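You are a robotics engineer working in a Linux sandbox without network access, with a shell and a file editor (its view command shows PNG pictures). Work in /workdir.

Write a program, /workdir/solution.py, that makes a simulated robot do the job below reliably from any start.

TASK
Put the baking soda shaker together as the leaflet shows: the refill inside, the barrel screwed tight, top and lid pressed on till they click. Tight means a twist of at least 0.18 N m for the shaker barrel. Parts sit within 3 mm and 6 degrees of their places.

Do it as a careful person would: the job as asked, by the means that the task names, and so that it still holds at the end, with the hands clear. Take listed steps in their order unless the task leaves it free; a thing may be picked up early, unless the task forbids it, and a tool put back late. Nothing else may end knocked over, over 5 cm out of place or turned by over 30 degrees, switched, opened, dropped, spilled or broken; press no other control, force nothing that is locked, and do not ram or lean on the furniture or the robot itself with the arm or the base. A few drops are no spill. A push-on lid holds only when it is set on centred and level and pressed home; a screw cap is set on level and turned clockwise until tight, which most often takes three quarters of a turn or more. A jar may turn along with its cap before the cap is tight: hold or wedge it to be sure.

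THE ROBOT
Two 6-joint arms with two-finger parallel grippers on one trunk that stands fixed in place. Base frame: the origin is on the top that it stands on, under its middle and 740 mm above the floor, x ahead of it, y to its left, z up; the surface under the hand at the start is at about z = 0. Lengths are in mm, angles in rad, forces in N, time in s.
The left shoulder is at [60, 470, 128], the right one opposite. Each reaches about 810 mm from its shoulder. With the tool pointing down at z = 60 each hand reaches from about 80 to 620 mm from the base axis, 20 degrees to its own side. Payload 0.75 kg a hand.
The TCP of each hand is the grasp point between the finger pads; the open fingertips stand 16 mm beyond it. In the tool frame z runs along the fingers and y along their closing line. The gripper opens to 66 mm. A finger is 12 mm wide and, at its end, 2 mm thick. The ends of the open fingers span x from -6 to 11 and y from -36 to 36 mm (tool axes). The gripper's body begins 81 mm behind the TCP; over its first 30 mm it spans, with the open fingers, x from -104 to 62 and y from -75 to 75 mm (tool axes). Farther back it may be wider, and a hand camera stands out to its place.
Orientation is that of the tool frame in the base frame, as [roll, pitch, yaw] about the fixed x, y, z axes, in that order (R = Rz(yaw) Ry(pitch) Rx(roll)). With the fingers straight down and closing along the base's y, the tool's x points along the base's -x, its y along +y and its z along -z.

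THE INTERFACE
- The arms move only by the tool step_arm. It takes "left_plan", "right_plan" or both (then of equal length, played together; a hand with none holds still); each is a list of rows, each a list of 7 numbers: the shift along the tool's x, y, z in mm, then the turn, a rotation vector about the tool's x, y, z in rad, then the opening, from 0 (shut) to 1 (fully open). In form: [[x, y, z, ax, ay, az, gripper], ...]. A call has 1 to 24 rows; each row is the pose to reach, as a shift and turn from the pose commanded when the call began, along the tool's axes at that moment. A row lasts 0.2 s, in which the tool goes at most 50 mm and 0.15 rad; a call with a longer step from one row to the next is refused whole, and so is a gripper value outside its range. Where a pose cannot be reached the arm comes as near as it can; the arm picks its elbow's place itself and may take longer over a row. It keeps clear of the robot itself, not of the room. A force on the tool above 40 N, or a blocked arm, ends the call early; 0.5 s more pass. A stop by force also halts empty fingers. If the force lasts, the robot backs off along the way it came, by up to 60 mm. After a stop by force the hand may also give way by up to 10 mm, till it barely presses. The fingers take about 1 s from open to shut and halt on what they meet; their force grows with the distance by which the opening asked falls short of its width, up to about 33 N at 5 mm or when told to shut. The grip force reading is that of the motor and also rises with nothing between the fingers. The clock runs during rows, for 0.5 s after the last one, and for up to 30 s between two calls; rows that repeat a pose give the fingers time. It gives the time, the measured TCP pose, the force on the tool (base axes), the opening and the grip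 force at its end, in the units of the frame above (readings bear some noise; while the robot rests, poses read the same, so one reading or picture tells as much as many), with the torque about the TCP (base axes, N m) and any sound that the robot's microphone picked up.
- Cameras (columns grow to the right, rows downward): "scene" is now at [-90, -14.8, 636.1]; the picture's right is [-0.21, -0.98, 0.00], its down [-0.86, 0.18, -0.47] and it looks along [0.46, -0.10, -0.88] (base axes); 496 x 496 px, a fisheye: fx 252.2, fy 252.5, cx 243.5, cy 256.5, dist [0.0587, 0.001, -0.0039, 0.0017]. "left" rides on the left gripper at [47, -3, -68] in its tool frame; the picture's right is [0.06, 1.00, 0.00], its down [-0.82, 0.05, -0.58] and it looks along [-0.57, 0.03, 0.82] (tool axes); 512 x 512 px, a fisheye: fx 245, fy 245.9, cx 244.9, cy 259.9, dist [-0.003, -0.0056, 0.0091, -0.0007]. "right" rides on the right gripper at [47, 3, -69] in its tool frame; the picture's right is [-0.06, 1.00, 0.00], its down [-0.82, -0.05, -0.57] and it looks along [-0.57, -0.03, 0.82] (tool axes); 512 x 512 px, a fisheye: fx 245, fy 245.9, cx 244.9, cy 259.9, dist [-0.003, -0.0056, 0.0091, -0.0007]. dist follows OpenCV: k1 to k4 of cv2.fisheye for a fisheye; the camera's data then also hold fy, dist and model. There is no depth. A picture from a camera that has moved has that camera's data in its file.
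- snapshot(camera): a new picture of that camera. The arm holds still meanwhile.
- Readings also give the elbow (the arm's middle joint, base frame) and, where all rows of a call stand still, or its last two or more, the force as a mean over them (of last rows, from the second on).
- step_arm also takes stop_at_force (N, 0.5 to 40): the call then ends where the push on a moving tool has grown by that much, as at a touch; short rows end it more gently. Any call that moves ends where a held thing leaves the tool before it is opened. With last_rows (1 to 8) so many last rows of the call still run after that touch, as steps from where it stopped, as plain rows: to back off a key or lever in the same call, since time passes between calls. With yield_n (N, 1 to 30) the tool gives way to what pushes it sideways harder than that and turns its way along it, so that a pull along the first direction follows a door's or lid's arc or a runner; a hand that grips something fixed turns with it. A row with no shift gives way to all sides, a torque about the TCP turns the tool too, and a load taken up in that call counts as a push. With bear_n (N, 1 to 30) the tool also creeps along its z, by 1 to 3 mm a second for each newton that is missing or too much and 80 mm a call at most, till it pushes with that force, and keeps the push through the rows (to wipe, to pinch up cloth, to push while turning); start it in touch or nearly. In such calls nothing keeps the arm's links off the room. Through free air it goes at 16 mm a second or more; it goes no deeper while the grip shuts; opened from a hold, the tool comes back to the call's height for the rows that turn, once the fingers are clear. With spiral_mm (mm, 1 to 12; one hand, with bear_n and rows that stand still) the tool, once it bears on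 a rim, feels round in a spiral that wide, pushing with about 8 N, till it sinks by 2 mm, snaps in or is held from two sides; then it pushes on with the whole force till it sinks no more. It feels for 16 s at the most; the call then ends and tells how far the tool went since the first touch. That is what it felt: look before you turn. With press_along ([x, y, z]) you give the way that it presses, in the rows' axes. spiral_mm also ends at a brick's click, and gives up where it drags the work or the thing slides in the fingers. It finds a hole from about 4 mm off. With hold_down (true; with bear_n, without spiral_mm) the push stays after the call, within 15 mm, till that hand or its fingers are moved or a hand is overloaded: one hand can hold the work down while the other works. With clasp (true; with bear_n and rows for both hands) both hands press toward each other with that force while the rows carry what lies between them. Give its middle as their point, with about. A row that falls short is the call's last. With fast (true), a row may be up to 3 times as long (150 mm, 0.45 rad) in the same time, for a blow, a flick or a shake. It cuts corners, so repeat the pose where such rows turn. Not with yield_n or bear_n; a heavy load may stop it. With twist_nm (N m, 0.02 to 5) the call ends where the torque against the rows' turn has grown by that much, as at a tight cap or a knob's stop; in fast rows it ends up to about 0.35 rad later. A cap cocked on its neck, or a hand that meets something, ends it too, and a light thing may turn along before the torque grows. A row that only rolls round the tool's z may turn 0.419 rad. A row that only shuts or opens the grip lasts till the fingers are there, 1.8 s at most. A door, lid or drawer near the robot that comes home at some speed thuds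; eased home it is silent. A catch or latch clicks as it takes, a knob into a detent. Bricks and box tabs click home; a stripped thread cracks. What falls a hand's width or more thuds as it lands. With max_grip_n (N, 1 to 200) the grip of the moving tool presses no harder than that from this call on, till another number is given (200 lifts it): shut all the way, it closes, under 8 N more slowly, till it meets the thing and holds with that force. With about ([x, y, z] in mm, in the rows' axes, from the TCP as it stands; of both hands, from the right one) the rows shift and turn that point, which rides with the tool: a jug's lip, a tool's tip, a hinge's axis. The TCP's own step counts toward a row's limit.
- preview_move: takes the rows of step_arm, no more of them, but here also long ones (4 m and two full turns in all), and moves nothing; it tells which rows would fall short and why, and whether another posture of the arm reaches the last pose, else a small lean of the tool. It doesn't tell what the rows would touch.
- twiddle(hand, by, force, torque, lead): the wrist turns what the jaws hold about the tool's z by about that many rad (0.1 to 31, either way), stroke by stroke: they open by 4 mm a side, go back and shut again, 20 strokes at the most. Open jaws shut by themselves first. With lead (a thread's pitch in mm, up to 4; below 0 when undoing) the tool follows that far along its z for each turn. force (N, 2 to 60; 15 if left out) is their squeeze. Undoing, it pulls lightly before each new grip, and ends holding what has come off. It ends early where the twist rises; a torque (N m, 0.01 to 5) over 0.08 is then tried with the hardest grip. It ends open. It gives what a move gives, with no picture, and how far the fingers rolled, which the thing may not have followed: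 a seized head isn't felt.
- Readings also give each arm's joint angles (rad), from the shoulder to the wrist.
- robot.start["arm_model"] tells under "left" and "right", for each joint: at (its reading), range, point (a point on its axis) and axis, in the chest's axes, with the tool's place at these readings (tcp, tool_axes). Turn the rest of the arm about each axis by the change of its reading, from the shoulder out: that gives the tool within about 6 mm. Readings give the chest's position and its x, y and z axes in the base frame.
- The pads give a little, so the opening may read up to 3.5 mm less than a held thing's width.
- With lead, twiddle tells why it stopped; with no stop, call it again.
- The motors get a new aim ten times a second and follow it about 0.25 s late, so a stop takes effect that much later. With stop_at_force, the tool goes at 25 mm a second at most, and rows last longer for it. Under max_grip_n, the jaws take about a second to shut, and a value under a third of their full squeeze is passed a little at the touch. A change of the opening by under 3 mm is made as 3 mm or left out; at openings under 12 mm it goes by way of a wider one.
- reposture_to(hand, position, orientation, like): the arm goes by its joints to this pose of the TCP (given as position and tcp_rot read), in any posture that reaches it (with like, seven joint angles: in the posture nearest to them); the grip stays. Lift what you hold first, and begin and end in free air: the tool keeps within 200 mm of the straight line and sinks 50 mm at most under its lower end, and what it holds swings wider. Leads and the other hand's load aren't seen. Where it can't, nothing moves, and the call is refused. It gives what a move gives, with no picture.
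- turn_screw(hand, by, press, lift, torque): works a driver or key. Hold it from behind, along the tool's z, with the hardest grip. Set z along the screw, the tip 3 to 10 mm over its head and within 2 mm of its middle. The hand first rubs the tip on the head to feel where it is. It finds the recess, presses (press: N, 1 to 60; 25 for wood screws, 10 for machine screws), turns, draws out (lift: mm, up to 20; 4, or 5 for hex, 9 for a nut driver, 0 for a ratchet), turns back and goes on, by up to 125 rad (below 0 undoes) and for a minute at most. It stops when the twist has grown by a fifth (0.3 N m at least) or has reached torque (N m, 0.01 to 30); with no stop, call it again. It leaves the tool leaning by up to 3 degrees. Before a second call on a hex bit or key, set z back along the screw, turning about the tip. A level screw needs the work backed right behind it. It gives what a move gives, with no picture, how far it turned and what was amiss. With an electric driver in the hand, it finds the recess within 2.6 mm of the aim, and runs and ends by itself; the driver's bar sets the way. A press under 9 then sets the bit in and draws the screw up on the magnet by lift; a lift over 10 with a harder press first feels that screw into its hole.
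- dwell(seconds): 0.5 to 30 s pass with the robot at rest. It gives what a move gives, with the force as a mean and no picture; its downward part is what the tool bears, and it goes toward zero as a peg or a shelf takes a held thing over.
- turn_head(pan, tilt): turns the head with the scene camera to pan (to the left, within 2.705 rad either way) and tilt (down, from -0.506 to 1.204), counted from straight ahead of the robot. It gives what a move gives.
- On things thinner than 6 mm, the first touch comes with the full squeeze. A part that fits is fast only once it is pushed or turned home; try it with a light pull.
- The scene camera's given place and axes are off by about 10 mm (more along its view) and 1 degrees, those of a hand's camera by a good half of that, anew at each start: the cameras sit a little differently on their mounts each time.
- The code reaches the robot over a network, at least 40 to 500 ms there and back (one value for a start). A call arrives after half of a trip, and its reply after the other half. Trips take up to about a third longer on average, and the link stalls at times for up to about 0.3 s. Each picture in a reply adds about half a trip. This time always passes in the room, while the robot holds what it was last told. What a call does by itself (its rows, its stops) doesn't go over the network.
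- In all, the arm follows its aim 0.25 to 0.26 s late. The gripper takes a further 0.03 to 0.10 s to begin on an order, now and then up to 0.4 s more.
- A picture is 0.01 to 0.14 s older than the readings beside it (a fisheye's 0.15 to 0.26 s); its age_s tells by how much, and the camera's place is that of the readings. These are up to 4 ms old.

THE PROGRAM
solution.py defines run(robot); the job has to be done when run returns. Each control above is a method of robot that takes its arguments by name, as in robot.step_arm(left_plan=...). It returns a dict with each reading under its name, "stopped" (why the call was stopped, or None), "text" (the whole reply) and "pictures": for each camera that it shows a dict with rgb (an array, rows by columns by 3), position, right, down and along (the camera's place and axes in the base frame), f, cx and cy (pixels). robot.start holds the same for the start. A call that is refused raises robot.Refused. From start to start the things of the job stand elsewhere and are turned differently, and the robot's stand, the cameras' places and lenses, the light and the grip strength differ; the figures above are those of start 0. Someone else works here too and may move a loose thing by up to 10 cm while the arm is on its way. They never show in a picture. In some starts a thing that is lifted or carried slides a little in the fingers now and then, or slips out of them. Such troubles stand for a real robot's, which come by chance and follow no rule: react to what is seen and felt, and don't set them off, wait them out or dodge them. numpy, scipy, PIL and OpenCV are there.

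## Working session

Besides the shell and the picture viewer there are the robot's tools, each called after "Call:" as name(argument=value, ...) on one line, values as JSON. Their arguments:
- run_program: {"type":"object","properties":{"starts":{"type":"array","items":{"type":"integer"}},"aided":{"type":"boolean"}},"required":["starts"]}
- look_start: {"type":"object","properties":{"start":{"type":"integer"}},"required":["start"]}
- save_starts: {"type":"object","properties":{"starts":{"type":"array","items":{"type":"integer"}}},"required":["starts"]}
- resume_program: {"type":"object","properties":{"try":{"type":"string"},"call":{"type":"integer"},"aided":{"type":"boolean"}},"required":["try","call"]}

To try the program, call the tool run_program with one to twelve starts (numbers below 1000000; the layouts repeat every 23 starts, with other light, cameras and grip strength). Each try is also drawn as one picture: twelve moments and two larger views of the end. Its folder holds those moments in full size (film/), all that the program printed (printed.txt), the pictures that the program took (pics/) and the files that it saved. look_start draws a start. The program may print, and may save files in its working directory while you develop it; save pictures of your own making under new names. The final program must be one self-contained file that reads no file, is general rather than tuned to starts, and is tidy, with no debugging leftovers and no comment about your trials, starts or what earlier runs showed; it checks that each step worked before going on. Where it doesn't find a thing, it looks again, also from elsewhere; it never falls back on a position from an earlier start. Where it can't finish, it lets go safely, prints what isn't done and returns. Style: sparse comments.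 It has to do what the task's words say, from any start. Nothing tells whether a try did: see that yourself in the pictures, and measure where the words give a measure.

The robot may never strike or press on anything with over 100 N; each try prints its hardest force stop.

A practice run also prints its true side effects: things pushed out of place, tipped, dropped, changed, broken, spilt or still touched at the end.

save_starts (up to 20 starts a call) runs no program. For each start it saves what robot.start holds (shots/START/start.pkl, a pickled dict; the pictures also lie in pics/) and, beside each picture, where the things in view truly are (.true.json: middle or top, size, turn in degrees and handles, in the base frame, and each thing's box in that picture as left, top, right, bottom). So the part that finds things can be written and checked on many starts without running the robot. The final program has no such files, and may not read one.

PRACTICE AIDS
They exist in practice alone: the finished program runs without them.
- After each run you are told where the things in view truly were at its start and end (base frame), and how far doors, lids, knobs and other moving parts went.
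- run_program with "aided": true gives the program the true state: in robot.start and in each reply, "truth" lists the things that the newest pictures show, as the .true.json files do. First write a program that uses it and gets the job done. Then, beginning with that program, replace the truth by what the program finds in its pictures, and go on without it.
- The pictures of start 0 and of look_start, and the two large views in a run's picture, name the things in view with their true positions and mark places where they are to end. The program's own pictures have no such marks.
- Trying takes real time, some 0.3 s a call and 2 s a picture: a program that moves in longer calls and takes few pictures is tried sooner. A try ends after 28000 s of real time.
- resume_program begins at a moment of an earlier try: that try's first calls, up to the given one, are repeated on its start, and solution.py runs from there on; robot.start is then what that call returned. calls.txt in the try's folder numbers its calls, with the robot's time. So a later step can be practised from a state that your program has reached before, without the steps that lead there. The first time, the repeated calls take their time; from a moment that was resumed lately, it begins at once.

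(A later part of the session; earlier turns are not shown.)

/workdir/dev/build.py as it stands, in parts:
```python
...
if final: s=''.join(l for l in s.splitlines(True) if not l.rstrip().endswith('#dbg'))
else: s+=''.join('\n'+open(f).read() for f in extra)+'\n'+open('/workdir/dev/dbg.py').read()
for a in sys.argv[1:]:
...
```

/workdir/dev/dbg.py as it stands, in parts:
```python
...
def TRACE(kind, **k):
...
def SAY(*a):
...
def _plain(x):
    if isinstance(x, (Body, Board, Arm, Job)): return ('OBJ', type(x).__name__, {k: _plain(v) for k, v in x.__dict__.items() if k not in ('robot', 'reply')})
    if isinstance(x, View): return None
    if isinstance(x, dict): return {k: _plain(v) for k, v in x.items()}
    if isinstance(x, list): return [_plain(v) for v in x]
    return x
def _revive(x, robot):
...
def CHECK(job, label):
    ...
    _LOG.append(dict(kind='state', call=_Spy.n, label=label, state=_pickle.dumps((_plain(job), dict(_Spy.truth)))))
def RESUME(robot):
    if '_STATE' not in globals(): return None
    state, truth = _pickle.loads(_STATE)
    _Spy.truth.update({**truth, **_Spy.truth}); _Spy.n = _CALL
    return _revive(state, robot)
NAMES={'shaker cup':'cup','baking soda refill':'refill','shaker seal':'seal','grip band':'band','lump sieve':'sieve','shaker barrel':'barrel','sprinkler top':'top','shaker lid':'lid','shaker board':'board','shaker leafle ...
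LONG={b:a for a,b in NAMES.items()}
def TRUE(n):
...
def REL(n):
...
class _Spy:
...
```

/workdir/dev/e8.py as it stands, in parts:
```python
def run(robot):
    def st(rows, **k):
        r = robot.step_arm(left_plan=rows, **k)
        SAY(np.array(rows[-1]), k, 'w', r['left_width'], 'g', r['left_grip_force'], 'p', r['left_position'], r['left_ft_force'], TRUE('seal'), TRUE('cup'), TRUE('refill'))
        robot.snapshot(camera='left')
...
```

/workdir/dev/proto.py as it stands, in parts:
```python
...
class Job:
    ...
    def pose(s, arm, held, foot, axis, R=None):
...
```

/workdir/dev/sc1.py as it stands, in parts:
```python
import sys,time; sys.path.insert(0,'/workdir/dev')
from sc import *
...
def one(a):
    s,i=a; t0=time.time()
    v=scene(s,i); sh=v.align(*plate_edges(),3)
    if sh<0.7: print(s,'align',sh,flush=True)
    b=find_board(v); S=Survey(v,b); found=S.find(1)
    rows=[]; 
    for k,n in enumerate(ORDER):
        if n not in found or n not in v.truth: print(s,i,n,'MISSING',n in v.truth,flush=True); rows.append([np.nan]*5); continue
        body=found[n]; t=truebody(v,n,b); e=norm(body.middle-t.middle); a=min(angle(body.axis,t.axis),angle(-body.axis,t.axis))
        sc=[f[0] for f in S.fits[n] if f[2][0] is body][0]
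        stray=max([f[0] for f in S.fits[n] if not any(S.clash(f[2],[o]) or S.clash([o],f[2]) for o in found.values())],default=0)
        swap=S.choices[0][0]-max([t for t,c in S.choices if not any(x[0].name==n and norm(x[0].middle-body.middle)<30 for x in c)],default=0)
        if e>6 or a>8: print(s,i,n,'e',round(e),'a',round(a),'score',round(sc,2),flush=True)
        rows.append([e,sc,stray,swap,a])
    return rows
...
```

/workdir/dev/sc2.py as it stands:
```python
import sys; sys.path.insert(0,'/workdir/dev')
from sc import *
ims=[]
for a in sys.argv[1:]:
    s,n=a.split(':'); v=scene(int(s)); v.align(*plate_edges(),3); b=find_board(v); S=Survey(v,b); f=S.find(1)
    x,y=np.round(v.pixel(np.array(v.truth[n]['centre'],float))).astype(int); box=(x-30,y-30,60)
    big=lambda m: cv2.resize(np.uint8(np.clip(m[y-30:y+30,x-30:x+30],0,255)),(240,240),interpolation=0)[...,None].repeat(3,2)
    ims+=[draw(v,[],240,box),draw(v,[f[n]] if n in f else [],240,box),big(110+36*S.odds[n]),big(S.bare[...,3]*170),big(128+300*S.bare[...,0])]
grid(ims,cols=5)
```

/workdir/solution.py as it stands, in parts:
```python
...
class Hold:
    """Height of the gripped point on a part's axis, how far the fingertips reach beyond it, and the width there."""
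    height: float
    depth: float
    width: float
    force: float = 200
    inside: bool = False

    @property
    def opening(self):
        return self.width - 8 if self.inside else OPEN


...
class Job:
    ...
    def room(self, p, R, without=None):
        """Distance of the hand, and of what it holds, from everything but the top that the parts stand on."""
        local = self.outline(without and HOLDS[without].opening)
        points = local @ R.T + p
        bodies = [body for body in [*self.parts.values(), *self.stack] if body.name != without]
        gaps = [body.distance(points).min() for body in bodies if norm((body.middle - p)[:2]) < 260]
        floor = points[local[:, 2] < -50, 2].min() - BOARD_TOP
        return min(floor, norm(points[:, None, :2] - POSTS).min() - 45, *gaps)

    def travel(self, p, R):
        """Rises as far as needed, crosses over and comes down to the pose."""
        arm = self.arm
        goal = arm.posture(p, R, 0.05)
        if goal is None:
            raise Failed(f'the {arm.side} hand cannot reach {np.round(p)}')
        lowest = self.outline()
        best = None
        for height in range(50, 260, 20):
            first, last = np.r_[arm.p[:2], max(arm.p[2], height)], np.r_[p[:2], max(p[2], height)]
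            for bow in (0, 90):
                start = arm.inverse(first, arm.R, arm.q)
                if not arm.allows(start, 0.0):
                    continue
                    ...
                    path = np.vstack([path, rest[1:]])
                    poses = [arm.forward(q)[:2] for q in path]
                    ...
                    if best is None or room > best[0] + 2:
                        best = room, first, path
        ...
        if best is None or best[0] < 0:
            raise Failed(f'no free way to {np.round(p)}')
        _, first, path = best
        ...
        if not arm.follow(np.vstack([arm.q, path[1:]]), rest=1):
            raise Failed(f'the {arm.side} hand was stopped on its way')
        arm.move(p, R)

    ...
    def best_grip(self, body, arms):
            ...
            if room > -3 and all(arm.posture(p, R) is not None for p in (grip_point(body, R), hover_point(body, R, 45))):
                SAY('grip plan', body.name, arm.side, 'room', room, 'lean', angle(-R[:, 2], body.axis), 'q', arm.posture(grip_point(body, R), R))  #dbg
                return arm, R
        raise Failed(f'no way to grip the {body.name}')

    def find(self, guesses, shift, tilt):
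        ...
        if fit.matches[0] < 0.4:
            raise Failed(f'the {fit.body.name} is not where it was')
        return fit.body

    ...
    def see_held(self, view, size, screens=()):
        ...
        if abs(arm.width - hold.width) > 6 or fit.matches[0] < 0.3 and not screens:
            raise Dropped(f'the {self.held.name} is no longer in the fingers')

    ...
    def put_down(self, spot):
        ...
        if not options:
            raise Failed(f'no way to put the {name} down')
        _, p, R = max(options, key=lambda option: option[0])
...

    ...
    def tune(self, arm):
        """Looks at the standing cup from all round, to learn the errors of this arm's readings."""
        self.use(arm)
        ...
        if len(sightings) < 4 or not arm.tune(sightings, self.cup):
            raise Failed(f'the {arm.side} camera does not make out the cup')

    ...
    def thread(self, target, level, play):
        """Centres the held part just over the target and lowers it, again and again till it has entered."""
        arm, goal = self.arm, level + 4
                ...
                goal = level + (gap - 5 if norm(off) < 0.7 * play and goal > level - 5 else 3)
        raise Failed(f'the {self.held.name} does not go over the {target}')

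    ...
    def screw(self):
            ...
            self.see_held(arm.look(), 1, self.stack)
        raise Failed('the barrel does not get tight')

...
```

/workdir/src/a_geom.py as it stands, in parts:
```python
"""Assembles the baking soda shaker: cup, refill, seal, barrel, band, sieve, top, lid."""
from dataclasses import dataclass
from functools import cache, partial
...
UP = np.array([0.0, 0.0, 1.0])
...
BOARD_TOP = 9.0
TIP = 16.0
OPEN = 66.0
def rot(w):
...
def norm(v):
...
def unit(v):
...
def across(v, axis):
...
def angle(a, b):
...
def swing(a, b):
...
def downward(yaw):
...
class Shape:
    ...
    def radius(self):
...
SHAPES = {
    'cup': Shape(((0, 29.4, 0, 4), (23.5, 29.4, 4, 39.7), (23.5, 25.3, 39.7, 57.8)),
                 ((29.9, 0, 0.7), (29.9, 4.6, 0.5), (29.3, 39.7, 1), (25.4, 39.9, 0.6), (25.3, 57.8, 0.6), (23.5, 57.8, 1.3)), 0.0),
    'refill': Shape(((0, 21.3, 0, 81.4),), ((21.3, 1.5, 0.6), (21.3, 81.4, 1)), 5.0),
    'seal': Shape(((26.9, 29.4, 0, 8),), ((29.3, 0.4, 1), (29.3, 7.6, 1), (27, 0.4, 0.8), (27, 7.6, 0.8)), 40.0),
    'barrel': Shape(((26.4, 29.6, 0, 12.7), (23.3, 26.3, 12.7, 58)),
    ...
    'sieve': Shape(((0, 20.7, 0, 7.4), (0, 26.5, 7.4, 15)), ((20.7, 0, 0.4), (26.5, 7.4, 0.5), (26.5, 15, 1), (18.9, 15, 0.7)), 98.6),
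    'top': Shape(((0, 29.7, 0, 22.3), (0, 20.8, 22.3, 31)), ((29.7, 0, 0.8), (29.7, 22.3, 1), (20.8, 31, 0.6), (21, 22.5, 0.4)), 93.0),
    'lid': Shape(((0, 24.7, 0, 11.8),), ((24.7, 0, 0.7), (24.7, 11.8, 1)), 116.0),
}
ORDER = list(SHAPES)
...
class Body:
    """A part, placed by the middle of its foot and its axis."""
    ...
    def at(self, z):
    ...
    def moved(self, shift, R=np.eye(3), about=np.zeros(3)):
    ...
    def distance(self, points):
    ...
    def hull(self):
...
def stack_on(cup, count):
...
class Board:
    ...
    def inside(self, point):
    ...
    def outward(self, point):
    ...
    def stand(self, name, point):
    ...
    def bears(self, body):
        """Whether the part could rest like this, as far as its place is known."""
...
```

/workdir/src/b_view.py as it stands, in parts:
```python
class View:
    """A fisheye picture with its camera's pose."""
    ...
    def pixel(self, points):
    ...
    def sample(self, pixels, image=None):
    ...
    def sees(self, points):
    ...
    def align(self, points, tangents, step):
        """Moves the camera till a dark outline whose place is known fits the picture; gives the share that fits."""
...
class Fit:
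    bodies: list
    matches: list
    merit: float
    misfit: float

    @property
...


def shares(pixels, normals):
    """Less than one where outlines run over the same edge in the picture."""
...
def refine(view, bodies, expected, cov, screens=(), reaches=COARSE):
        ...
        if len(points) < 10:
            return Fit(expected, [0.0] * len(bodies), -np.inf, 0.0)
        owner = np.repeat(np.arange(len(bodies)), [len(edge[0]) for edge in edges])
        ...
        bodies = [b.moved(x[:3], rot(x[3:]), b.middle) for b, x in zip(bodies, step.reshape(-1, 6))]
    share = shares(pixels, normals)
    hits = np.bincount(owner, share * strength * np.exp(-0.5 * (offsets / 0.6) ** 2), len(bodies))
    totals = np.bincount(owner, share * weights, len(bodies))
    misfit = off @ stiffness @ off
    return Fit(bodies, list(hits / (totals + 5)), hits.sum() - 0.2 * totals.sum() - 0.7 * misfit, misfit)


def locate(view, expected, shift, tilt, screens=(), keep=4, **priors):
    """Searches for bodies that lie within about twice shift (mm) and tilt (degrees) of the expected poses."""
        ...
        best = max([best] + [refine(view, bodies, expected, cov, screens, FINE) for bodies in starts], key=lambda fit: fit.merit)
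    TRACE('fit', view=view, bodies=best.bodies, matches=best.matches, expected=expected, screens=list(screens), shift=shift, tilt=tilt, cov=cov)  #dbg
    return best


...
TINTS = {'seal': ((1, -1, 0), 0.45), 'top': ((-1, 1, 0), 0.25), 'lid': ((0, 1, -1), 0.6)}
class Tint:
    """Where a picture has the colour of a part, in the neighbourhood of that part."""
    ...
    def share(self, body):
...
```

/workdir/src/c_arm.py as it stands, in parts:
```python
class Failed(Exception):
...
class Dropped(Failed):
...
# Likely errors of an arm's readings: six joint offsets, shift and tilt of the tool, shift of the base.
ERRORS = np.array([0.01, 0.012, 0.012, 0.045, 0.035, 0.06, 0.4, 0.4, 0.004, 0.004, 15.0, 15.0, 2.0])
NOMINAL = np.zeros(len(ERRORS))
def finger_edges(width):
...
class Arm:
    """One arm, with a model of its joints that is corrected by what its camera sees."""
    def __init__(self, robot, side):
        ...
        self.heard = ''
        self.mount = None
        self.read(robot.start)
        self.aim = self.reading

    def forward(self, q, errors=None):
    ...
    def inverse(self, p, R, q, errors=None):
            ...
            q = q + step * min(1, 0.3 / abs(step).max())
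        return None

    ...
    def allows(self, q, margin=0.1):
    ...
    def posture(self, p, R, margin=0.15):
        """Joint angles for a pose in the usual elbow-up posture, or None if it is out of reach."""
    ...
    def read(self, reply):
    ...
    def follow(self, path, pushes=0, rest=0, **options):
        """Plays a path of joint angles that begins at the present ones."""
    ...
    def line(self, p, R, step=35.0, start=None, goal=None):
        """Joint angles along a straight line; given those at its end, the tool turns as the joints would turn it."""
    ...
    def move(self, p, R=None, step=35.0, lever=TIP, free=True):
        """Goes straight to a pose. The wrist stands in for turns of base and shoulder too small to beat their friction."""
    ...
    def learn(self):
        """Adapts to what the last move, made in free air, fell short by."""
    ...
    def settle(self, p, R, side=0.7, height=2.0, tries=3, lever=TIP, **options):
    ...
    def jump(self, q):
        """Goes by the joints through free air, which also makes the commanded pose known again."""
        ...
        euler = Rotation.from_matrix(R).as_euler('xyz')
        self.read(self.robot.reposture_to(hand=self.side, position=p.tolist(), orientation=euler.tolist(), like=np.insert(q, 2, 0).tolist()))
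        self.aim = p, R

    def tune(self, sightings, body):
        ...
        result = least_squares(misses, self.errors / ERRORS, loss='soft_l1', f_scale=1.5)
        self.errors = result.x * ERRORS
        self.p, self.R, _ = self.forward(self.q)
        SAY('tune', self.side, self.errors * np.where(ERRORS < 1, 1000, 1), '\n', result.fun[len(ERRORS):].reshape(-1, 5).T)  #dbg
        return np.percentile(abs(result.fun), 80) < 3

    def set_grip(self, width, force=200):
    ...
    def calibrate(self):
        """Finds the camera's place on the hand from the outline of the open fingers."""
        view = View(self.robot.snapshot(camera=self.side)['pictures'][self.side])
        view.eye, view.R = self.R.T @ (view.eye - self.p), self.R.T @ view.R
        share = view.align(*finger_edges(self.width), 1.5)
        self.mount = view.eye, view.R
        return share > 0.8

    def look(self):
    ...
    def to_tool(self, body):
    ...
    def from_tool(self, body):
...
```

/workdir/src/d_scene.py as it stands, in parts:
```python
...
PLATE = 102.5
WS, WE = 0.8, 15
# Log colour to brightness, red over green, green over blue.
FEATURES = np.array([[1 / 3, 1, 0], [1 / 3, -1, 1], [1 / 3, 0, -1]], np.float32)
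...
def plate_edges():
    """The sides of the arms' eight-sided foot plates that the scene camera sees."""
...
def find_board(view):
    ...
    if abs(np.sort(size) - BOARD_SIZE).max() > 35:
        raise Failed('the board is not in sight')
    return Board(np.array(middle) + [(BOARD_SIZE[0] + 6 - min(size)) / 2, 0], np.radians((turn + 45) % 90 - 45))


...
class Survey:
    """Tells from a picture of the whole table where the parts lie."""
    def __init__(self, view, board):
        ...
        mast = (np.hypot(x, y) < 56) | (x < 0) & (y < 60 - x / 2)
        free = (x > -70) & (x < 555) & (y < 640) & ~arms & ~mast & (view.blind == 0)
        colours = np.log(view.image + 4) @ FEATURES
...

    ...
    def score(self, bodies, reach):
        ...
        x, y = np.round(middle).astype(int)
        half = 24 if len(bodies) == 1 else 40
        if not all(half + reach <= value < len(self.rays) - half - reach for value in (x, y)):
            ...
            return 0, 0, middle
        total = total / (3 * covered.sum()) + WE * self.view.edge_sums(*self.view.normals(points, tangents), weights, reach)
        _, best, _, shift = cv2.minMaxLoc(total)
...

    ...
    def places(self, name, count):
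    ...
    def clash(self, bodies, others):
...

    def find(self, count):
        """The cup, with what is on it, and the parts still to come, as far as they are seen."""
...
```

```bash
cd /workdir && cp -r src /tmp/src_old && python3 - <<'E'
p='src/a_geom.py'; s=open(p).read()
s=s.replace("(21, 22.5, 0.4)), 93.0)","(21, 22.5, 0.4)), 93.8)").replace("(24.7, 11.8, 1)), 116.0)","(24.7, 11.8, 1)), 117.5)")
open(p,'w').write(s)

p='src/b_view.py'; s=open(p).read()
s=s.replace('''    matches: list
    merit: float
    misfit: float
''','''    match: float
    merit: float
''')
s=s.replace("return Fit(expected, [0.0] * len(bodies), -np.inf, 0.0)","return Fit(expected, 0.0, -np.inf)")
a=s.index("    share = shares(pixels, normals)"); b=s.index("def locate(")
s=s[:a]+'''    share = shares(pixels, normals)
    hits, total = (share * strength * np.exp(-0.5 * (offsets / 0.6) ** 2)).sum(), share @ weights
    return Fit(bodies, hits / (total + 5), hits - 0.2 * total - 0.7 * off @ stiffness @ off)


'''+s[b:]
s=s.replace("matches=best.matches","matches=[best.match]")
s+='''

def search(view, guesses, *spreads, screens=(), **priors):
    """The best fit of one part near any of the guesses; its match is nil if the part's colour isn't there."""
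    fits = [locate(view, [guess], *spreads, screens, **priors) for guess in guesses]
    fit = max(fits, key=lambda fit: fit.merit)
    if fit.body.name in TINTS and Tint(view, fit.body, screens).share(fit.body) < 0.45:
        fit.match = 0.0
    return fit
'''
open(p,'w').write(s)

p='src/c_arm.py'; s=open(p).read()
s=s.replace("0.004, 0.004, 15.0, 15.0, 2.0])","0.004, 0.004, 6.0, 6.0, 2.0])")
s=s.replace('''        self.read(self.robot.reposture_to(hand=self.side, position=p.tolist(), orientation=euler.tolist(), like=np.insert(q, 2, 0).tolist()))
''','''        like = np.insert(q, 2, 0).tolist()
        self.read(self.robot.reposture_to(hand=self.side, position=p.tolist(), orientation=euler.tolist(), like=like))
''')
open(p,'w').write(s)

p='src/d_scene.py'; s=open(p).read()
s=s.replace("WS, WE = 0.8, 15\n","").replace("* WS *","* 0.8 *").replace("WE * self","15 * self")
s=s.replace("& (view.blind == 0)","& view.sees(ground)")
s=s.replace("half = 24 if len(bodies) == 1 else 40","half = int(self.view.focal[0] * (60 if len(bodies) == 1 else 105) / norm(bodies[0].middle - self.view.eye))")
a=s.index("    def find(self")
s=s[:a]+'''    def find(self, names, count, doubted):
        """The named parts as far as they are seen, the cup with the first count parts. Doubted places weigh less."""
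        choices = [(0.0, [])]
        self.fits = {}  #dbg
        for name in names:
            options = []
            self.fits[name] = []  #dbg
            for spot in self.spots(name):
                score, area, bodies = max((self.fit(place, count, spot) for place in self.places(name, count)), key=lambda fit: fit[0])
                self.fits[name].append((score, area, bodies))  #dbg
                score -= 0.65 + 0.25 * sum(body.name == name and norm(body.middle - bodies[0].middle) < 20 for body in doubted)
                options += [(score * area, bodies)] * int(score > 0)
            choices += [(total + gain, taken + [bodies]) for total, taken in choices for gain, bodies in options
                        if not any(self.clash(bodies, other) or self.clash(other, bodies) for other in taken)]
            choices = sorted(choices, key=lambda choice: -choice[0])[:60]
        self.choices = choices  #dbg
        return {bodies[0].name: bodies[0] for bodies in choices[0][1]}
'''
open(p,'w').write(s)
p='dev/sc1.py'; s=open(p).read(); s=s.replace("S.find(1)","S.find(ORDER,1,[])"); open(p,'w').write(s)
p='dev/sc2.py'; s=open(p).read(); s=s.replace("S.find(1)","S.find(ORDER,1,[])"); open(p,'w').write(s)
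E
cat > src/e_job.py <<'E'


@dataclass(frozen=True)
class Hold:
    """Height of the gripped point on a part's axis, how far the fingertips reach beyond it, and the width there."""
    height: float
    depth: float
    width: float
    force: float = 200
    inside: bool = False

    @property
    def opening(self):
        return self.width - 8 if self.inside else OPEN

    def holds(self, width):
        return width < self.width + 2.2 if self.inside else abs(width - self.width) < 6


HOLDS = {'cup': Hold(52, 6, 50.6, 20), 'refill': Hold(72, 9, 42.7, 9), 'seal': Hold(8, 3, 46.3, inside=True),
         'barrel': Hold(48, 10, 52.5), 'band': Hold(28, 4.5, 46, inside=True), 'sieve': Hold(11.5, 2.7, 53, 12),
         'top': Hold(15, 6, 59.6, 25), 'lid': Hold(7.5, 4, 49.6, 25)}
# Side play of the parts in the shaker, and for each the parts that it has to pass, with the height of its foot there.
PLAY = {'cup': 0.01, 'refill': 1.0, 'seal': 0.8, 'barrel': 0.2, 'band': 0.8, 'sieve': 0.8, 'top': 0.2, 'lid': 0.2}
GATES = {'refill': [('cup', 58, 2.0)], 'seal': [('refill', 82, 1.8), ('cup', 58, 1.3)],
         'barrel': [('refill', 87, 3.0), ('refill', 74, 1.8), ('cup', 58, 1.0)], 'band': [('barrel', 106, 1.5)],
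         'sieve': [('barrel', 106, 2.0)], 'top': [('sieve', 113.6, 1.0)], 'lid': [('top', 124.8, 1.0)]}
THREAD_START = 54.0
SNAPPING = ('top', 'lid')
# The mast and the arms' feet: x, y, radius.
POSTS = np.array([[0.0, 0.0, 45.0], [60.0, 470.0, 70.0], [60.0, -470.0, 70.0]])
PAD = 2.0
FINGERTIPS = Body('cup', np.array([PAD, 0.0, TIP]), -UP)


@cache
def hand_points(opening=OPEN):
    fingers = [[x, side * y, TIP - t] for t in np.linspace(0, 97, 12) for x in (-6 - 0.32 * t, 2, 11 + 0.15 * t)
               for y in (opening / 2 + 1, min(opening / 2 + 3 + 0.45 * t, 75)) for side in (1, -1)]
    body = [[x, y, z] for x in np.linspace(-104, 62, 12) for y in np.linspace(-75, 75, 11) for z in (-81, -115)]
    camera = [[x, y, -52] for x in np.linspace(28, 76, 5) for y in np.linspace(-25, 25, 5)]
    return np.array(fingers + body + camera)


def grip_point(body, R):
    hold = HOLDS[body.name]
    return body.at(hold.height) - R @ [0 if body.name == 'barrel' else PAD, 0, TIP - hold.depth]


def hover_point(body, R, gap):
    p = grip_point(body, R)
    return p - R[:, 2] * (TIP - ((body.hull() - p) @ R[:, 2]).min() + gap)


def foot_first(view, refill):
    """Turns a lying refill's model end for end if the green bar of its label, which marks the foot, is at the top."""
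    up = unit(across(view.eye - refill.middle, refill.axis))
    turns = np.linspace(-1.25, 1.25, 25)[:, None]
    arc = refill.shape.radius * (np.cos(turns) * up + np.sin(turns) * np.cross(refill.axis, up))
    ends = [refill.at(heights[:, None, None]) + arc for heights in (np.arange(4.0, 17), refill.shape.height - np.arange(4.0, 17))]
    foot, top = (np.percentile(np.log(view.sample(view.pixel(end)) + 8) @ [-1, 1, 0], 95) for end in ends)
    SAY('  label', foot, top)  #dbg
    return refill if foot > top else Body(refill.name, refill.top, -refill.axis)


class Job:
    def __init__(self, robot):
        self.robot = robot
        self.arms = [Arm(robot, side) for side in ('left', 'right')]
        self.arm = self.arms[0]
        self.board, self.parts, self.doubted = None, {}, []
        self.held = None
        self.cup, self.count = None, 0
        self.fastened = set()

    @property
    def stack(self):
        return stack_on(self.cup, self.count)

    @property
    def load(self):
        return self.held or FINGERTIPS

    @property
    def carried(self):
        return self.arm.from_tool(self.load)

    # Getting about

    def outline(self, opening=None):
        hand = hand_points(opening or round(self.arm.width))
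        return hand if self.held is None else np.vstack([hand, self.held.hull()])

    def room(self, p, R, without=None):
        """Distance of the hand, and of what it holds, from everything but the top that the parts stand on."""
        local = self.outline(without and HOLDS[without].opening)
        points = local @ R.T + p
        bodies = [body for body in [*self.parts.values(), *self.stack] if body.name != without]
        gaps = [body.distance(points).min() for body in bodies if norm((body.middle - p)[:2]) < 260]
        floor = points[local[:, 2] < -50, 2].min() - BOARD_TOP
        return min(floor, (norm(points[:, None, :2] - POSTS[:, :2]) - POSTS[:, 2]).min(), *gaps)

    def travel(self, p, R):
        """Rises as far as needed, crosses over and comes down to the pose."""
        arm = self.arm
        goal = arm.posture(p, R, 0.05)
        if goal is None:
            raise Failed(f'the {arm.side} hand cannot reach {np.round(p)}')
        lowest = self.outline()
        best = None
        for height in range(50, 260, 20):
            first, last = np.r_[arm.p[:2], max(arm.p[2], height)], np.r_[p[:2], max(p[2], height)]
            for bow in (0, 90):
                start = arm.inverse(first, arm.R, arm.q)
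                if not arm.allows(start, 0.0):
                    continue
                middle = (first + last) / 2 + [bow, 0, 0]
                path = arm.line(middle, R, 45, start, (start + goal) / 2)
                rest = None if path is None else arm.line(last, R, 45, path[-1], goal)
                if rest is not None:
                    path = np.vstack([path, rest[1:]])
                    poses = [arm.forward(q)[:2] for q in path]
                    room = min(min(self.room(*pose), (lowest @ pose[1][2]).min() + pose[0][2] - BOARD_TOP) for pose in poses)
                    if best is None or room > best[0] + 2:
                        best = room, first, path
            if best and best[0] > 20:
                break
        if best is None or best[0] < 0:
            raise Failed(f'no free way to {np.round(p)}')
        _, first, path = best
        SAY('travel', arm.side, p, 'room', best[0], 'z', first[2], len(path))  #dbg
        if first[2] > arm.p[2] + 3:
            arm.move(first, step=25)
        if not arm.follow(np.vstack([arm.q, path[1:]]), rest=1):
            raise Failed(f'the {arm.side} hand was stopped on its way')
        arm.move(p, R)

    def park(self):
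        arm = self.arm
        if norm(arm.p - arm.home) > 30:
            self.travel(arm.home, downward(0.0))
        arm.jump(arm.posture(arm.home, downward(0.0)))

    def use(self, arm):
        if arm is not self.arm:
            self.park()
            self.arm = arm

    # Finding the parts

    def wake(self):
        """Brings both hands out of the scene camera's way, and finds their cameras' places."""
        for arm in self.arms:
            for shift in (0, 60, -60):
                arm.jump(arm.posture(arm.home + [shift, 0, 0], downward(0.0)))
                if arm.mount or arm.calibrate():
                    break
            else:
                raise Failed(f'the {arm.side} camera does not show the fingers')

    def overviews(self):
        self.park()
        for pan in np.roll([0.0, 0.6, -0.6], len(self.doubted)):
            self.robot.turn_head(pan=float(pan), tilt=1.2)
            view = View(self.robot.snapshot(camera='scene')['pictures']['scene'])
            fits = view.align(*plate_edges(), 3.0) > 0.6
            TRACE('scene', view=view, truth=dict(self.robot.truth))  #dbg
            if fits:
                self.board = find_board(view) or self.board
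                if self.board:
                    yield view
        for arm in self.arms if self.board and self.held is None else []:
            self.use(arm)
            self.travel(np.array([330.0, 190.0 * arm.sign, 330.0]), downward(0.0) @ rot([0, 0.6, 0]))
            yield arm.look()

    def survey(self, wanted):
        """Looks over the table, from more places if needed, till the cup and the wanted part are found."""
        names = [name for name in ['cup', *ORDER[max(self.count, 1):]] if self.held is None or name != self.held.name]
        found = {}
        for view in self.overviews():
            found = Survey(view, self.board).find(names, max(self.count, 1), self.doubted) | found
            SAY('survey', *[f'{n}{np.round(b.middle)}t{angle(b.axis, UP):.0f} {TRUE(n)}' for n, b in found.items()])  #dbg
            missing = [name for name in names if name in ('cup', wanted) and name not in found]
            if not missing:
                self.parts = found
                self.cup = found.pop('cup') if self.count else None
                return
        raise Failed(f'the {wanted} or the cup is nowhere to be seen')

    def find(self, guesses, shift, tilt, view=None):
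        fit = search(view or self.arm.look(), guesses, shift, tilt)
        SAY('  find', fit.body.name, fit.match, 'moved', fit.body.top - guesses[0].top, 'ang', angle(fit.body.axis, guesses[0].axis), 'tool', self.arm.to_tool(fit.body).foot, TRUE(fit.body.name))  #dbg
        if fit.match < 0.4:
            self.doubted.append(guesses[0])
            raise Failed(f'the {fit.body.name} is not where it was')
        return fit.body

    # Picking up and putting down

    def best_grip(self, body, arms):
        edge = self.board.outward(body.middle) * (-48 < self.board.inside(body.middle) < 8)
        options = []
        for arm in arms:
            if abs(body.axis[2]) < 0.5:
                level = unit(np.cross(UP, body.axis))
                ways = [(-rot(-level * lean) @ body.axis, sign * level, abs(lean - 0.95)) for lean in (0.8, 0.95, 1.1) for sign in (1, -1)]
                turns = [(np.column_stack([np.cross(y, z), y, z]), 10 * cost) for z, y, cost in ways]
            else:
                turns = [(swing(UP, body.axis) @ downward(arm.bearing(body.foot) + roll) @ rot([0, lean, 0]), 2 * abs(roll) + 50 * abs(lean))
                         for roll in np.arange(-2.6, 2.61, 0.2) for lean in (0, -0.3, 0.3, -0.5, 0.5)]
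            for R, cost in turns:
                p = grip_point(body, R)
                room = self.room(p, R, body.name)
                cost += 25 * abs(R[:, 1] @ edge) + 40 * abs(R[2, 1]) + 0.03 * norm(p - arm.shoulder)
                options.append((min(room, 22) + 2 * min(room, 8) - cost, room, arm, R))
        for _, room, arm, R in sorted(options, key=lambda option: -option[0]):
            if room > -3 and all(arm.posture(p, R) is not None for p in (grip_point(body, R), hover_point(body, R, 45))):
                SAY('grip plan', body.name, arm.side, 'room', room, 'lean', angle(-R[:, 2], body.axis), 'q', arm.posture(grip_point(body, R), R))  #dbg
                return arm, R
        raise Failed(f'no way to grip the {body.name}')

    def approach(self, name):
        """Brings a hand over a part, and gives the part as that hand sees it, and how to turn the hand for the grip."""
        for _ in range(3):
            planned = self.parts[name]
            arm, R = self.best_grip(planned, self.arms)
            self.use(arm)
            self.travel(hover_point(planned, R, 35), R)
            guesses = [planned]
            if planned.axis[2] > 0.5:
                others = [place(name, planned.foot) for place in (self.board.stand, self.board.lean)]
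                guesses += [other.moved((planned.middle - other.middle) * [1, 1, 0]) for other in others
                            if self.board.bears(other) and angle(other.axis, planned.axis) > 5]
            view = arm.look()
            body = self.find(guesses, 8, 4, view)
            if name == 'refill' and body.axis[2] < 0.5:
                body = foot_first(view, body)
            if angle(body.axis, planned.axis) < 9:
                break
            self.parts[name] = body.moved(planned.middle - body.middle)
        return body, swing(planned.axis, body.axis) @ R

    def pick(self, name):
        body, R = self.approach(name)
        arm, hold = self.arm, HOLDS[name]
        arm.grip = hold.opening / OPEN
        for gap in (10, 6):
            arm.settle(hover_point(body, R, gap), R, side=1.0 if gap < 10 else 9, height=4)
            axis, body = body.axis, self.find([body], 2, 2)
            R = swing(axis, body.axis) @ R
        for _ in range(4):
            arm.move(grip_point(body, R), R, step=6, free=False)
            body = self.find([body], 1.2, 1)
            miss = (grip_point(body, arm.R) - arm.p) @ arm.R
            if abs(miss[0]) < 1.5 and abs(miss[1]) < 1.2 and abs(miss[2]) < min(0.5 + hold.depth / 4, 2.5):
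                break
        SAY('  miss', miss)  #dbg
        arm.set_grip(hold.width + 3 if hold.inside else 0, hold.force)
        SAY('gripped', name, arm.width, arm.reply[arm.side + '_grip_force'])  #dbg
        held = arm.to_tool(body)
        self.held = held.moved(-held.at(hold.height) * [0, 1, 0], swing(held.axis, unit(held.axis * [1, 0, 1])), held.at(hold.height))
        del self.parts[name]
        arm.move(arm.p + (32 if body.axis[2] > 0.5 else 85) * UP, step=10)
        self.see_held(arm.look(), 1.5)

    def see_held(self, view, size, screens=()):
        """Updates the held part's place in the hand; if it has slid or swung far, the search is widened."""
        arm, hold = self.arm, HOLDS[self.held.name]
        pivot = self.carried.at(hold.height)
        for size, swings in ((size, [0]), (3, [0] if hold.inside else np.arange(-1.2, 1.3, 0.2))):
            guesses = [self.carried.moved(0, rot(arm.R[:, 1] * turn), pivot) for turn in swings]
            tilt = 0.05 if hold.inside and size < 3 else size * np.array([0.3, 1.4, 0.1])
            fit = search(view, guesses, size * np.array([1, 0.2, 1.4]), tilt, screens=screens, R=arm.R, pivot=pivot)
            SAY('  held', self.held.name, fit.match, 'foot', arm.to_tool(fit.body).foot, 'axis', np.degrees(arm.to_tool(fit.body).axis[:2]), 'w', arm.width)  #dbg
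            if fit.match > 0.42:
                break
        if not hold.holds(arm.width) or fit.match < 0.3:
            raise Dropped(f'the {self.held.name} is no longer in the fingers')
        self.held = arm.to_tool(fit.body)

    def carry_pose(self, foot, axis, R):
        R = swing(R @ self.load.axis, axis) @ R
        return foot - R @ self.load.foot, R

    def free_spot(self, site):
        """A place on the board for the held part, clear of the others and of where the shaker is built."""
        spots = np.stack(np.meshgrid(np.arange(200, 460, 15), np.arange(-440, 441, 15), [BOARD_TOP]), -1).reshape(-1, 3)
        gaps = [norm((spots - other.middle)[:, :2]) for other in self.parts.values()] + [norm((spots - site)[:, :2]) - 40]
        reach = norm((spots - self.arm.shoulder)[:, :2])
        score = np.minimum(np.min(gaps, 0), 115) - 0.08 * norm(spots - self.carried.middle) - np.maximum(abs(reach - 360) - 110, 0)
        return spots[np.argmax(score - 1000 * (self.board.inside(spots) < 50))]

    def put_down(self, spot):
        arm, name = self.arm, self.held.name
        level = self.carry_pose(spot, UP, arm.R)[1]
        options = []
        for yaw in np.arange(-np.pi, np.pi, 0.2):
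            p, R = self.carry_pose(spot, UP, rot(UP * yaw) @ level)
            q = arm.posture(p, R)
            if q is not None and arm.posture(p + 60 * UP, R) is not None:
                options.append((min(self.room(p, R), 25) - 2 * abs(q[5]) - 4 * abs(q[3]), p, R))
        if not options:
            raise Failed(f'no way to put the {name} down')
        _, p, R = max(options, key=lambda option: option[0])
        self.travel(p + 25 * UP, R)
        self.see_held(arm.look(), 1.5)
        p, R = self.carry_pose(spot, UP, R)
        arm.move(p + 8 * UP, R, step=8)
        for _ in range(8):
            height = arm.p[2]
            arm.move(np.r_[p[:2], height - 6], R, step=3, free=False)
            SAY('  down', self.carried.foot, arm.force)  #dbg
            if arm.p[2] > height - 1.5 and self.carried.foot[2] < BOARD_TOP + 8:
                break
        body = self.carried
        self.release(HOLDS[name].opening, [body], 20)
        self.parts[name] = self.board.stand(name, body.foot)

    def release(self, opening, bodies, gap):
        """Lets go, and draws the fingers back till they are clear of the bodies."""
        arm, self.held = self.arm, None
        arm.set_grip(opening)
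        back = TIP - min(((body.hull() - arm.p) @ arm.R[:, 2]).min() for body in bodies) + gap
        arm.move(arm.p - max(back, 0) * arm.R[:, 2], step=10, free=False)

    # The place for the shaker

    def clearances(self, site):
        return {name: norm((body.middle - site)[:2]) - (90 if name in ORDER[1:4] else 122)
                for name, body in self.parts.items() if name != 'cup'}

    def choose_site(self):
        """A place on the board that both hands reach, with few parts in the way."""
        best = np.inf, None
        for x in range(200, 301, 10):
            for y in range(-60, 61, 10):
                site = np.array([x, y, BOARD_TOP])
                reach = max(norm((site - arm.shoulder)[:2]) for arm in self.arms)
                gaps = self.clearances(site).values()
                cost = 40 * sum(gap < 0 for gap in gaps) + 0.2 * reach - 0.3 * min([15] + [gap for gap in gaps if gap >= 0])
                if reach < 525 and self.board.inside(site) > 42 and cost < best[0]:
                    best = cost, site
        SAY('site', best)  #dbg
        if best[1] is None:
            raise Failed('there is no place to build the shaker')
        return best[1]

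    def tune(self, arm):
        """Looks at the standing cup from all round, to learn the errors of this arm's readings."""
        self.use(arm)
        sightings, cup, bearing = [], self.cup, arm.bearing(self.cup.foot)
        for roll, back, side, gap in ((-1.5, 15, 0, 35), (-1.5, 55, 0, 12), (0, 0, 0, 8), (0, 75, 0, 5), (0, 45, 40, 25), (0, 45, -40, 25),
                                      (0, 40, 0, 70), (1.5, 0, 0, 15), (1.5, 50, 0, 15)):
            R = downward(bearing + roll * arm.sign)
            p = cup.top + R @ [back, side, -TIP - gap]
            if arm.posture(p, R) is not None and self.room(p, R, 'cup') > 12:
                (arm.move if sightings else self.travel)(p, R)
                cup = self.find([cup], *((3, 1.5) if sightings else (8, 4)))
                sightings.append((arm.q, arm.to_tool(cup)))
        if len(sightings) < 4 or not arm.tune(sightings, self.cup):
            raise Failed(f'the {arm.side} camera does not make out the cup')

    def set_cup(self):
        if not self.count:
            site = self.choose_site()
            if self.held:
                self.put_down(site if self.held.name == 'cup' else self.free_spot(site))
            for name, gap in self.clearances(site).items():
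                if gap < 0:
                    self.pick(name)
                    self.put_down(self.free_spot(site))
            if norm(self.parts['cup'].foot - site) > 8:
                self.pick('cup')
                self.put_down(site)
            self.survey('cup')
            if norm(self.parts['cup'].top - site - SHAPES['cup'].height * UP) > 20:
                raise Failed('the cup does not stand where it was put')
            self.cup, self.count = self.parts.pop('cup'), 1
        for arm in self.arms[::-1]:
            if not arm.tuned:
                self.tune(arm)

    # Building it

    def see_stack(self, view, shift, loose=None):
        """Updates the shaker's place. A loose part, one that is not on its seat, is taken as a screen."""
        self.cup = Body('cup', self.cup.top * [1, 1, 0] + BOARD_TOP * UP, UP)
        stack = [body for body in self.stack if loose is None or body.name != loose.name]
        own = [(PLAY[body.name], 0.4 * (body.name != 'cup') + 0.01, 0.2) for body in stack]
        for size in (shift, 6):
            fit = locate(view, stack, [size, size, 0.7], 0.4, [loose] if loose else [], own=own)
            SAY('  stack', fit.match, 'moved', (fit.bodies[0].top - self.cup.top) @ self.arm.R, 'cup', fit.bodies[0].foot, np.degrees(fit.bodies[0].axis[:2]), 'side', np.array([norm(across(b.foot - fit.bodies[0].foot, self.cup.axis)) for b in fit.bodies]))  #dbg
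            if fit.match > 0.33:
                self.cup = fit.bodies[0]
                return {body.name: body.top for body in fit.bodies}
        raise Failed('the shaker is not where it was')

    def level(self, body):
        return (body.foot - self.cup.foot) @ self.cup.axis

    def summit(self, bodies):
        return max(((body.hull() - self.cup.foot) @ self.cup.axis).max() for body in bodies)

    def lower(self, centre, level, **options):
        """Brings the held part's foot, or the bare fingertips, to a level over the cup's foot, on the upright line through centre."""
        foot = centre + self.cup.axis * (level - (centre - self.cup.foot) @ self.cup.axis)
        self.arm.move(*self.carry_pose(foot, unit(self.cup.axis + UP), self.arm.R), lever=self.load.foot[2], **options)

    def thread(self, centres, target, level, play):
        """Centres the held part just over the target and lowers it, again and again till it has entered."""
        arm, goal = self.arm, level + 4
        for _ in range(20):
            self.lower(centres[target], goal, step=12 if goal > level else 3, free=False)
            view = arm.look()
            self.see_held(view, 0.6, self.stack)
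            centres = self.see_stack(view, 0.6, self.carried)
            gap, off = self.level(self.carried) - level, across(self.carried.foot - centres[target], self.cup.axis)
            SAY('  gate', target, 'goal', goal - level, 'gap', gap, 'off', off @ arm.R, 'F', arm.force, REL(self.held.name))  #dbg
            if gap < -2.2 and norm(off) < play + 3:
                return centres
            if goal > level and gap > 1.5:
                arm.learn()
            if goal > level:
                goal = level + (-4.5 if norm(off) < play + 0.5 else 3)
            else:
                goal = level + (gap - 5 if norm(off) < 0.7 * play and goal > level - 5 else 3)
        raise Failed(f'the {self.held.name} does not go over the {target}')

    def sink(self):
        """Lowers the held part till it, or the fingertips in it, come to rest."""
        name, centre = self.held.name, self.carried.foot
        floor = THREAD_START if name == 'barrel' else self.held.shape.seat
        if HOLDS[name].inside:
            floor = GATES[name][-1][1] + TIP - self.held.foot[2] + 1.5
        for _ in range(5):
            level = self.level(self.carried)
            if level < floor + 1:
                break
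            self.lower(centre, max(level - 25, floor - 1), step=4, free=False)
            SAY('  sink', self.level(self.carried), 'floor', floor, 'F', self.arm.force, REL(name))  #dbg
            if self.level(self.carried) > level - 1:
                break

    def insert(self, name):
        """Takes a part and sets it on or into the shaker. The barrel also gets its first turn."""
        for _ in range(3):
            if self.held is None:
                self.pick(name)
            if self.held.name == name and angle(self.held.axis, -UP) < 12:
                break
            self.put_down(self.free_spot(self.cup.foot))
        else:
            raise Failed(f'the {name} does not stay upright in the fingers')
        CHECK(self, 'holding ' + name)  #dbg
        arm, height = self.arm, self.summit(self.stack)
        p, R = self.carry_pose(self.cup.at(height + 14), UP, downward(arm.bearing(self.cup.foot) + 1.8 * arm.sign))
        self.travel(p - 50 * R[:, 0], R)
        view = arm.look()
        self.see_held(view, 1.5)
        centres = self.see_stack(view, 3, self.carried)
        self.lower(centres[GATES[name][0][0]], height + 10)
        for gate in GATES[name]:
            centres = self.thread(centres, *gate)
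        self.sink()
        body = self.carried
        self.count += 1
        if name == 'barrel':
            self.turn(14)
        self.release(HOLDS[name].width - 2 if HOLDS[name].inside else OPEN, [body, *self.stack], 10)
        return body

    def upright_posture(self):
        """Joint angles that keep the hand's load at its level, upright and over the middle of the cup."""
        q = self.arm.inverse(*self.carry_pose(self.cup.at(self.level(self.carried)), UP, self.arm.R), self.arm.q)
        if q is None:
            raise Failed('the shaker is out of reach')
        return q

    def turn(self, push):
        """One clockwise stroke, bearing down so that the cup stays put. True if the twist rose as at a tight thread."""
        arm, q = self.arm, self.upright_posture()
        arm.follow([arm.q, q, q, q], push * np.array([0, 0.5, 1]))
        tight, end = False, arm.limits[5, 0] + 0.2
        while not tight and arm.q[5] > end + 0.25:
            rolls = np.arange(arm.q[5], end, -0.14)[:10]
            stopped = not arm.follow([np.r_[q[:5], roll] for roll in rolls], push, twist_nm=TWIST)
            tight = 'torque grew' in arm.reply['text'] or arm.torque[2] > TWIST + 0.12
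            SAY('  screw', arm.q[5], 'level', self.level(self.carried), 'tilt', np.degrees(arm.R[:2, 2]), 'F', arm.force, 'T', arm.torque.tolist(), PEEK(), REL('barrel'), TRUE('barrel'), TRUE('cup'))  #dbg
            if stopped and not tight:
                raise Failed('the hand was stopped while turning the barrel')
        arm.follow([arm.q] * 4, [0, 0, 0] if stopped else push * np.array([0.6, 0.3, 0]))
        return tight

    def screw(self, barrel):
        """Turns the barrel stroke by stroke, with the fingertips down on its collar, till the twist rises at its seat."""
        arm = self.arm
        for stroke in range(7):
            R = downward(arm.bearing(barrel.foot) + (arm.limits[5, 1] - 0.3) * np.sign(arm.axes[5, 2]) * -1)
            if stroke:
                arm.follow([arm.q, np.r_[arm.q[:5], arm.q[5] / 2], np.r_[arm.q[:5], arm.limits[5, 1] - 0.3]], rest=1)
            else:
                self.travel(hover_point(barrel, R, 8), R)
            R = swing(arm.R[:, 2], -UP) @ arm.R
            arm.settle(grip_point(barrel, R), R, side=2, height=4)
            barrel = self.find([barrel], 1.5, 1)
            arm.settle(barrel.at(COLLAR + TIP + 2), R, step=10)
            arm.set_grip(0)
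            if not HOLDS['barrel'].holds(arm.width):
                raise Failed('the barrel is not between the fingers')
            self.held = Body('barrel', arm.to_tool(barrel).foot * UP, -UP)
            self.cup = Body('cup', self.carried.foot * [1, 1, 0] + self.cup.foot * UP, UP)
            tight = self.turn(26 if stroke < 4 else 33)
            barrel = self.carried
            self.held = None
            arm.set_grip(OPEN)
            if tight:
                self.release(OPEN, [barrel], 10)
                return self.fastened.add('barrel')
        raise Failed('the barrel does not get tight')

    def press(self, body):
        """Pushes a part home with the fingertips on its top; a ring that is askew gets one of them on its high side."""
        arm, name, shape = self.arm, body.name, body.shape
        ring, askew = HOLDS[name].inside, angle(body.axis, self.cup.axis) > 5
        opening = 14 if not ring else shape.tubes[0][0] + shape.radius - (3.4 if askew else 2.4)
        clear = self.summit([body, *self.stack])
        if askew and ring:
            bearing = arm.bearing(self.cup.foot)
            roll = (np.arctan2(body.axis[1], body.axis[0]) - bearing) % np.pi - np.pi / 2
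            R = downward(bearing + roll)
            self.travel(*self.carry_pose(self.cup.at(clear + 10), UP, R))
        elif norm(across(self.carried.foot - self.cup.foot, UP)) > 10:
            self.travel(*self.carry_pose(self.cup.at(clear + 10), UP, arm.R))
        arm.set_grip(opening)
        start = max(self.summit([body]), GATES[name][-1][1]) + 4
        for _ in range(8):
            self.lower(self.cup.foot, start, step=10)
            if ring:
                self.see_stack(arm.look(), 0.8, body)
            off = across(self.carried.foot - self.cup.foot, self.cup.axis)
            SAY('  tips', self.level(self.carried), off @ arm.R, REL(name))  #dbg
            if norm(off) < (0.9 if ring else 2):
                break
        self.lower(self.cup.foot, self.summit([body]) - 2, step=3, free=False)
        arm.heard, last = '', 0
        for push in (12, 18, 24, 29, 34) if name in SNAPPING else (10, 14, 18, 22, 26, 29):
            if not arm.follow([self.upright_posture()] * 5, np.linspace(last, push, 4), rest=1):
                push = 0
                break
            last = push
            SAY('  press', push, 'level', self.level(self.carried) - shape.height, 'tilt', np.degrees(arm.R[:2, 2]), 'F', arm.force, arm.heard, PEEK(), REL(name), TRUE('cup'))  #dbg
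            if 'snap' in arm.heard if name in SNAPPING else self.level(self.carried) < shape.seat + shape.height + 1:
                break
        arm.follow([arm.q] * 5, np.linspace(push, 0, 5)[1:])
        if 'snap' in arm.heard:
            self.fastened.add(name)
        self.lower(self.carried.foot, clear + 10, step=10, free=False)

    def inspect(self, name):
        """Looks at the shaker from the side, and gives the pose of the part that was put on last."""
        arm, seated = self.arm, self.stack[-1]
        R = downward(arm.bearing(self.cup.foot))
        arm.grip = 1.0
        self.travel(self.cup.at(self.summit(self.stack) + 8 + TIP) + 75 * R[:, 0], R)
        view = arm.look()
        self.see_stack(view, 3)
        *below, seated = self.stack
        rises = np.arange(0, GATES[name][-1][1] - seated.shape.seat + 1, 2 if name == 'seal' else 6)
        guesses = [seated.moved(rise * seated.axis) for rise in rises]
        if name == 'seal':
            tint = Tint(view, guesses[4], below)
            leans = [rot(0.2 * rot(UP * turn)[:, 0]) for turn in np.arange(8) * np.pi / 4]
            body = tint.fit(guesses + [guess.moved(0, lean, guess.middle) for guess in guesses for lean in leans])
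            match = tint.share(body) - 0.25
        else:
            fit = search(view, guesses, 2, 2, screens=below)
            body, match = fit.body, fit.match
        SAY('INSPECT', name, match, 'level', self.level(body), 'ang', angle(body.axis, self.cup.axis), 'off', norm(across(body.foot - self.cup.foot, self.cup.axis)), REL(name), TRUE('cup'))  #dbg
        if match < 0.38 or norm(across(body.middle - self.cup.foot, self.cup.axis)) > 4:
            self.count -= 1
            raise Failed(f'the {name} is not on the shaker')
        return body

    def add(self, name):
        fresh = name not in ORDER[:self.count]
        body = self.insert(name) if fresh else None
        for _ in range(5):
            if name == 'barrel' and body:
                self.screw(body)
            elif body and (name in SNAPPING or name == 'seal' or not fresh):
                self.press(body)
            fresh, body = False, self.inspect(name)
            seated = abs(self.level(body) - body.shape.seat) < 2.2 and angle(body.axis, self.cup.axis) < 5
            if seated and (name in self.fastened or name not in ('barrel', *SNAPPING)):
                return
        raise Failed(f'the {name} does not go home')

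    def back_off(self, error):
        """Gets the hand clear after a mishap. A part that was lost over the shaker counts as put on, till it is inspected."""
        arm = self.arm
        if self.held and (isinstance(error, Dropped) or self.held.name in ORDER[:self.count]):
            name = self.held.name
            if self.count and name == ORDER[self.count] and norm((self.carried.foot - self.cup.foot)[:2]) < 15:
                self.count += 1
            self.held = None
            arm.set_grip(HOLDS[name].width - 2 if HOLDS[name].inside else OPEN)
        near = [body for body in [*self.parts.values(), *self.stack] if norm((body.middle - arm.p)[:2]) < 120]
        lowest = (self.outline() @ arm.R[2]).min() + arm.p[2]
        rise = max([BOARD_TOP + 30] + [body.hull()[:, 2].max() for body in near]) + 15 - lowest
        if rise > 0:
            arm.move(arm.p + rise * unit(UP - arm.R[:, 2]), step=10, free=False)
        if self.held is None:
            arm.set_grip(OPEN)

    def step(self, name):
        """Does one step of the leaflet, taking stock and trying again after each mishap."""
        error = None
        for _ in range(7):
            try:
                if error:
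                    self.back_off(error)
                if error or name not in self.parts:
                    self.survey(name)
                return self.set_cup() if name == 'cup' else self.add(name)
            except (Failed, self.robot.Refused) as mishap:
                SAY('FAILED', name, mishap)  #dbg
                error = mishap
        raise error

    def give_up(self, error):
        for action in (lambda: self.back_off(error), lambda: self.held and self.put_down(self.free_spot(self.cup.foot if self.cup else 0)), self.park):
            with suppress(Failed, self.robot.Refused):
                action()


TWIST = 0.24
COLLAR = 12.7


def run(robot):
    job, todo = Job(robot), list(ORDER)
    job, todo = RESUME(robot, job, todo)  #dbg
    try:
        job.wake()
        while todo:
            CHECK(job, todo[0])  #dbg
            job.step(todo[0])
            todo.pop(0)
        job.park()
    except (Failed, robot.Refused) as error:
        job.give_up(error)
        print(f'Stopped: {error}. Not done: {", ".join(todo) or "parking the hand"}.')
E
python3 - <<'E'
import os; os.chdir('/workdir')
p='src/a_geom.py'; s=open(p).read()
s=s.replace("from dataclasses","from contextlib import suppress\nfrom dataclasses")
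open(p,'w').write(s)
p='src/d_scene.py'; s=open(p).read()
s=s.replace("        raise Failed('the board is not in sight')","        return None")
open(p,'w').write(s)
p='src/c_arm.py'; s=open(p).read()
s=s.replace("        self.mount = None\n","        self.mount, self.tuned = None, False\n        self.home = np.array([300.0, 470.0 * self.sign, 230.0])\n")
s=s.replace('''        share = view.align(*finger_edges(self.width), 1.5)
        self.mount = view.eye, view.R
        return share > 0.8
''','''        if view.align(*finger_edges(self.width), 1.5) > 0.75:
            self.mount = view.eye, view.R
        return self.mount
''')
s=s.replace('''        self.errors = result.x * ERRORS
        self.p, self.R, _ = self.forward(self.q)
''','''        self.tuned = np.percentile(abs(result.fun), 80) < 3
        if self.tuned:
            self.errors = result.x * ERRORS
            self.p, self.R, _ = self.forward(self.q)
''').replace("        return np.percentile(abs(result.fun), 80) < 3\n","        return self.tuned\n")
open(p,'w').write(s)
p='src/e_job.py'; s=open(p).read()
s=s.replace("TWIST = 0.24\nCOLLAR = 12.7\n\n\n","").replace("THREAD_START = 54.0\n","THREAD_START = 54.0\nCOLLAR = 12.7\nTWIST = 0.24\n")
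s=s.replace('''        for arm in self.arms:
            for shift in (0, 60, -60):
                arm.jump(arm.posture(arm.home + [shift, 0, 0], downward(0.0)))
                if arm.mount or arm.calibrate():
''','''        for arm in self.arms:
            if arm.mount: continue  #dbg
            for shift in (0, 60, -60):
                arm.jump(arm.posture(arm.home + [shift, 0, 0], downward(0.0)))
                if arm.calibrate():
''')
open(p,'w').write(s)
p='dev/dbg.py'; s=open(p).read()
s=s.replace('''def RESUME(robot):
    if '_STATE' not in globals(): return None''','''def PEEK():
    if globals().get('_PEEK'): _Spy.me.snapshot(camera='scene')
    return ''
def RESUME(robot, job, todo):
    _Spy.me = robot
    if '_STATE' not in globals(): return job, todo''').replace('''    return _revive(state, robot)
''','''    old = _revive(state, robot)
    for a, b in zip(job.arms, old.arms): b.__dict__.update({**a.__dict__, **b.__dict__})
    old.__dict__.update({**job.__dict__, **old.__dict__})
    return old, ORDER[old.count:]
''').replace("if isinstance(x, View): return None","if isinstance(x, View): return None")
open(p,'w').write(s)
p='dev/build.py'; s=open(p).read()
s=s.replace("for a in sys.argv[1:]:\n    if ':'","if 'peek' in sys.argv: s+='_PEEK=True\\n'\nfor a in sys.argv[1:]:\n    if ':'")
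open(p,'w').write(s)
E
python3 - <<'E'
import sys; sys.path.insert(0,'/workdir/dev')
from lib import *
d=pickle.load(open('/workdir/shots/0/start.pkl','rb'))
class R: start=d
for side in ('left','right'):
    a=Arm(R,side); print(a.limits[5],a.axes[5],a.axes[0])
    p=np.array([220,0,150.])
    print([a.posture(p,downward(a.bearing(p)+r),0.05) for r in (1.8,2.6)])
E
```

```text
[-3.1  3.1] [0. 0. 1.] [ 0.  0. -1.]
[array([1.2, 0.5, 1.1, 0. , 1.5, 1.8]), array([1.2, 0.5, 1.1, 0. , 1.5, 2.6])]
[-3.1  3.1] [-0. -0. -1.] [0. 0. 1.]
[array([ 1.2,  0.5,  1.1, -0. ,  1.5, -1.8]), array([ 1.2,  0.5,  1.1, -0. ,  1.5, -2.6])]
```

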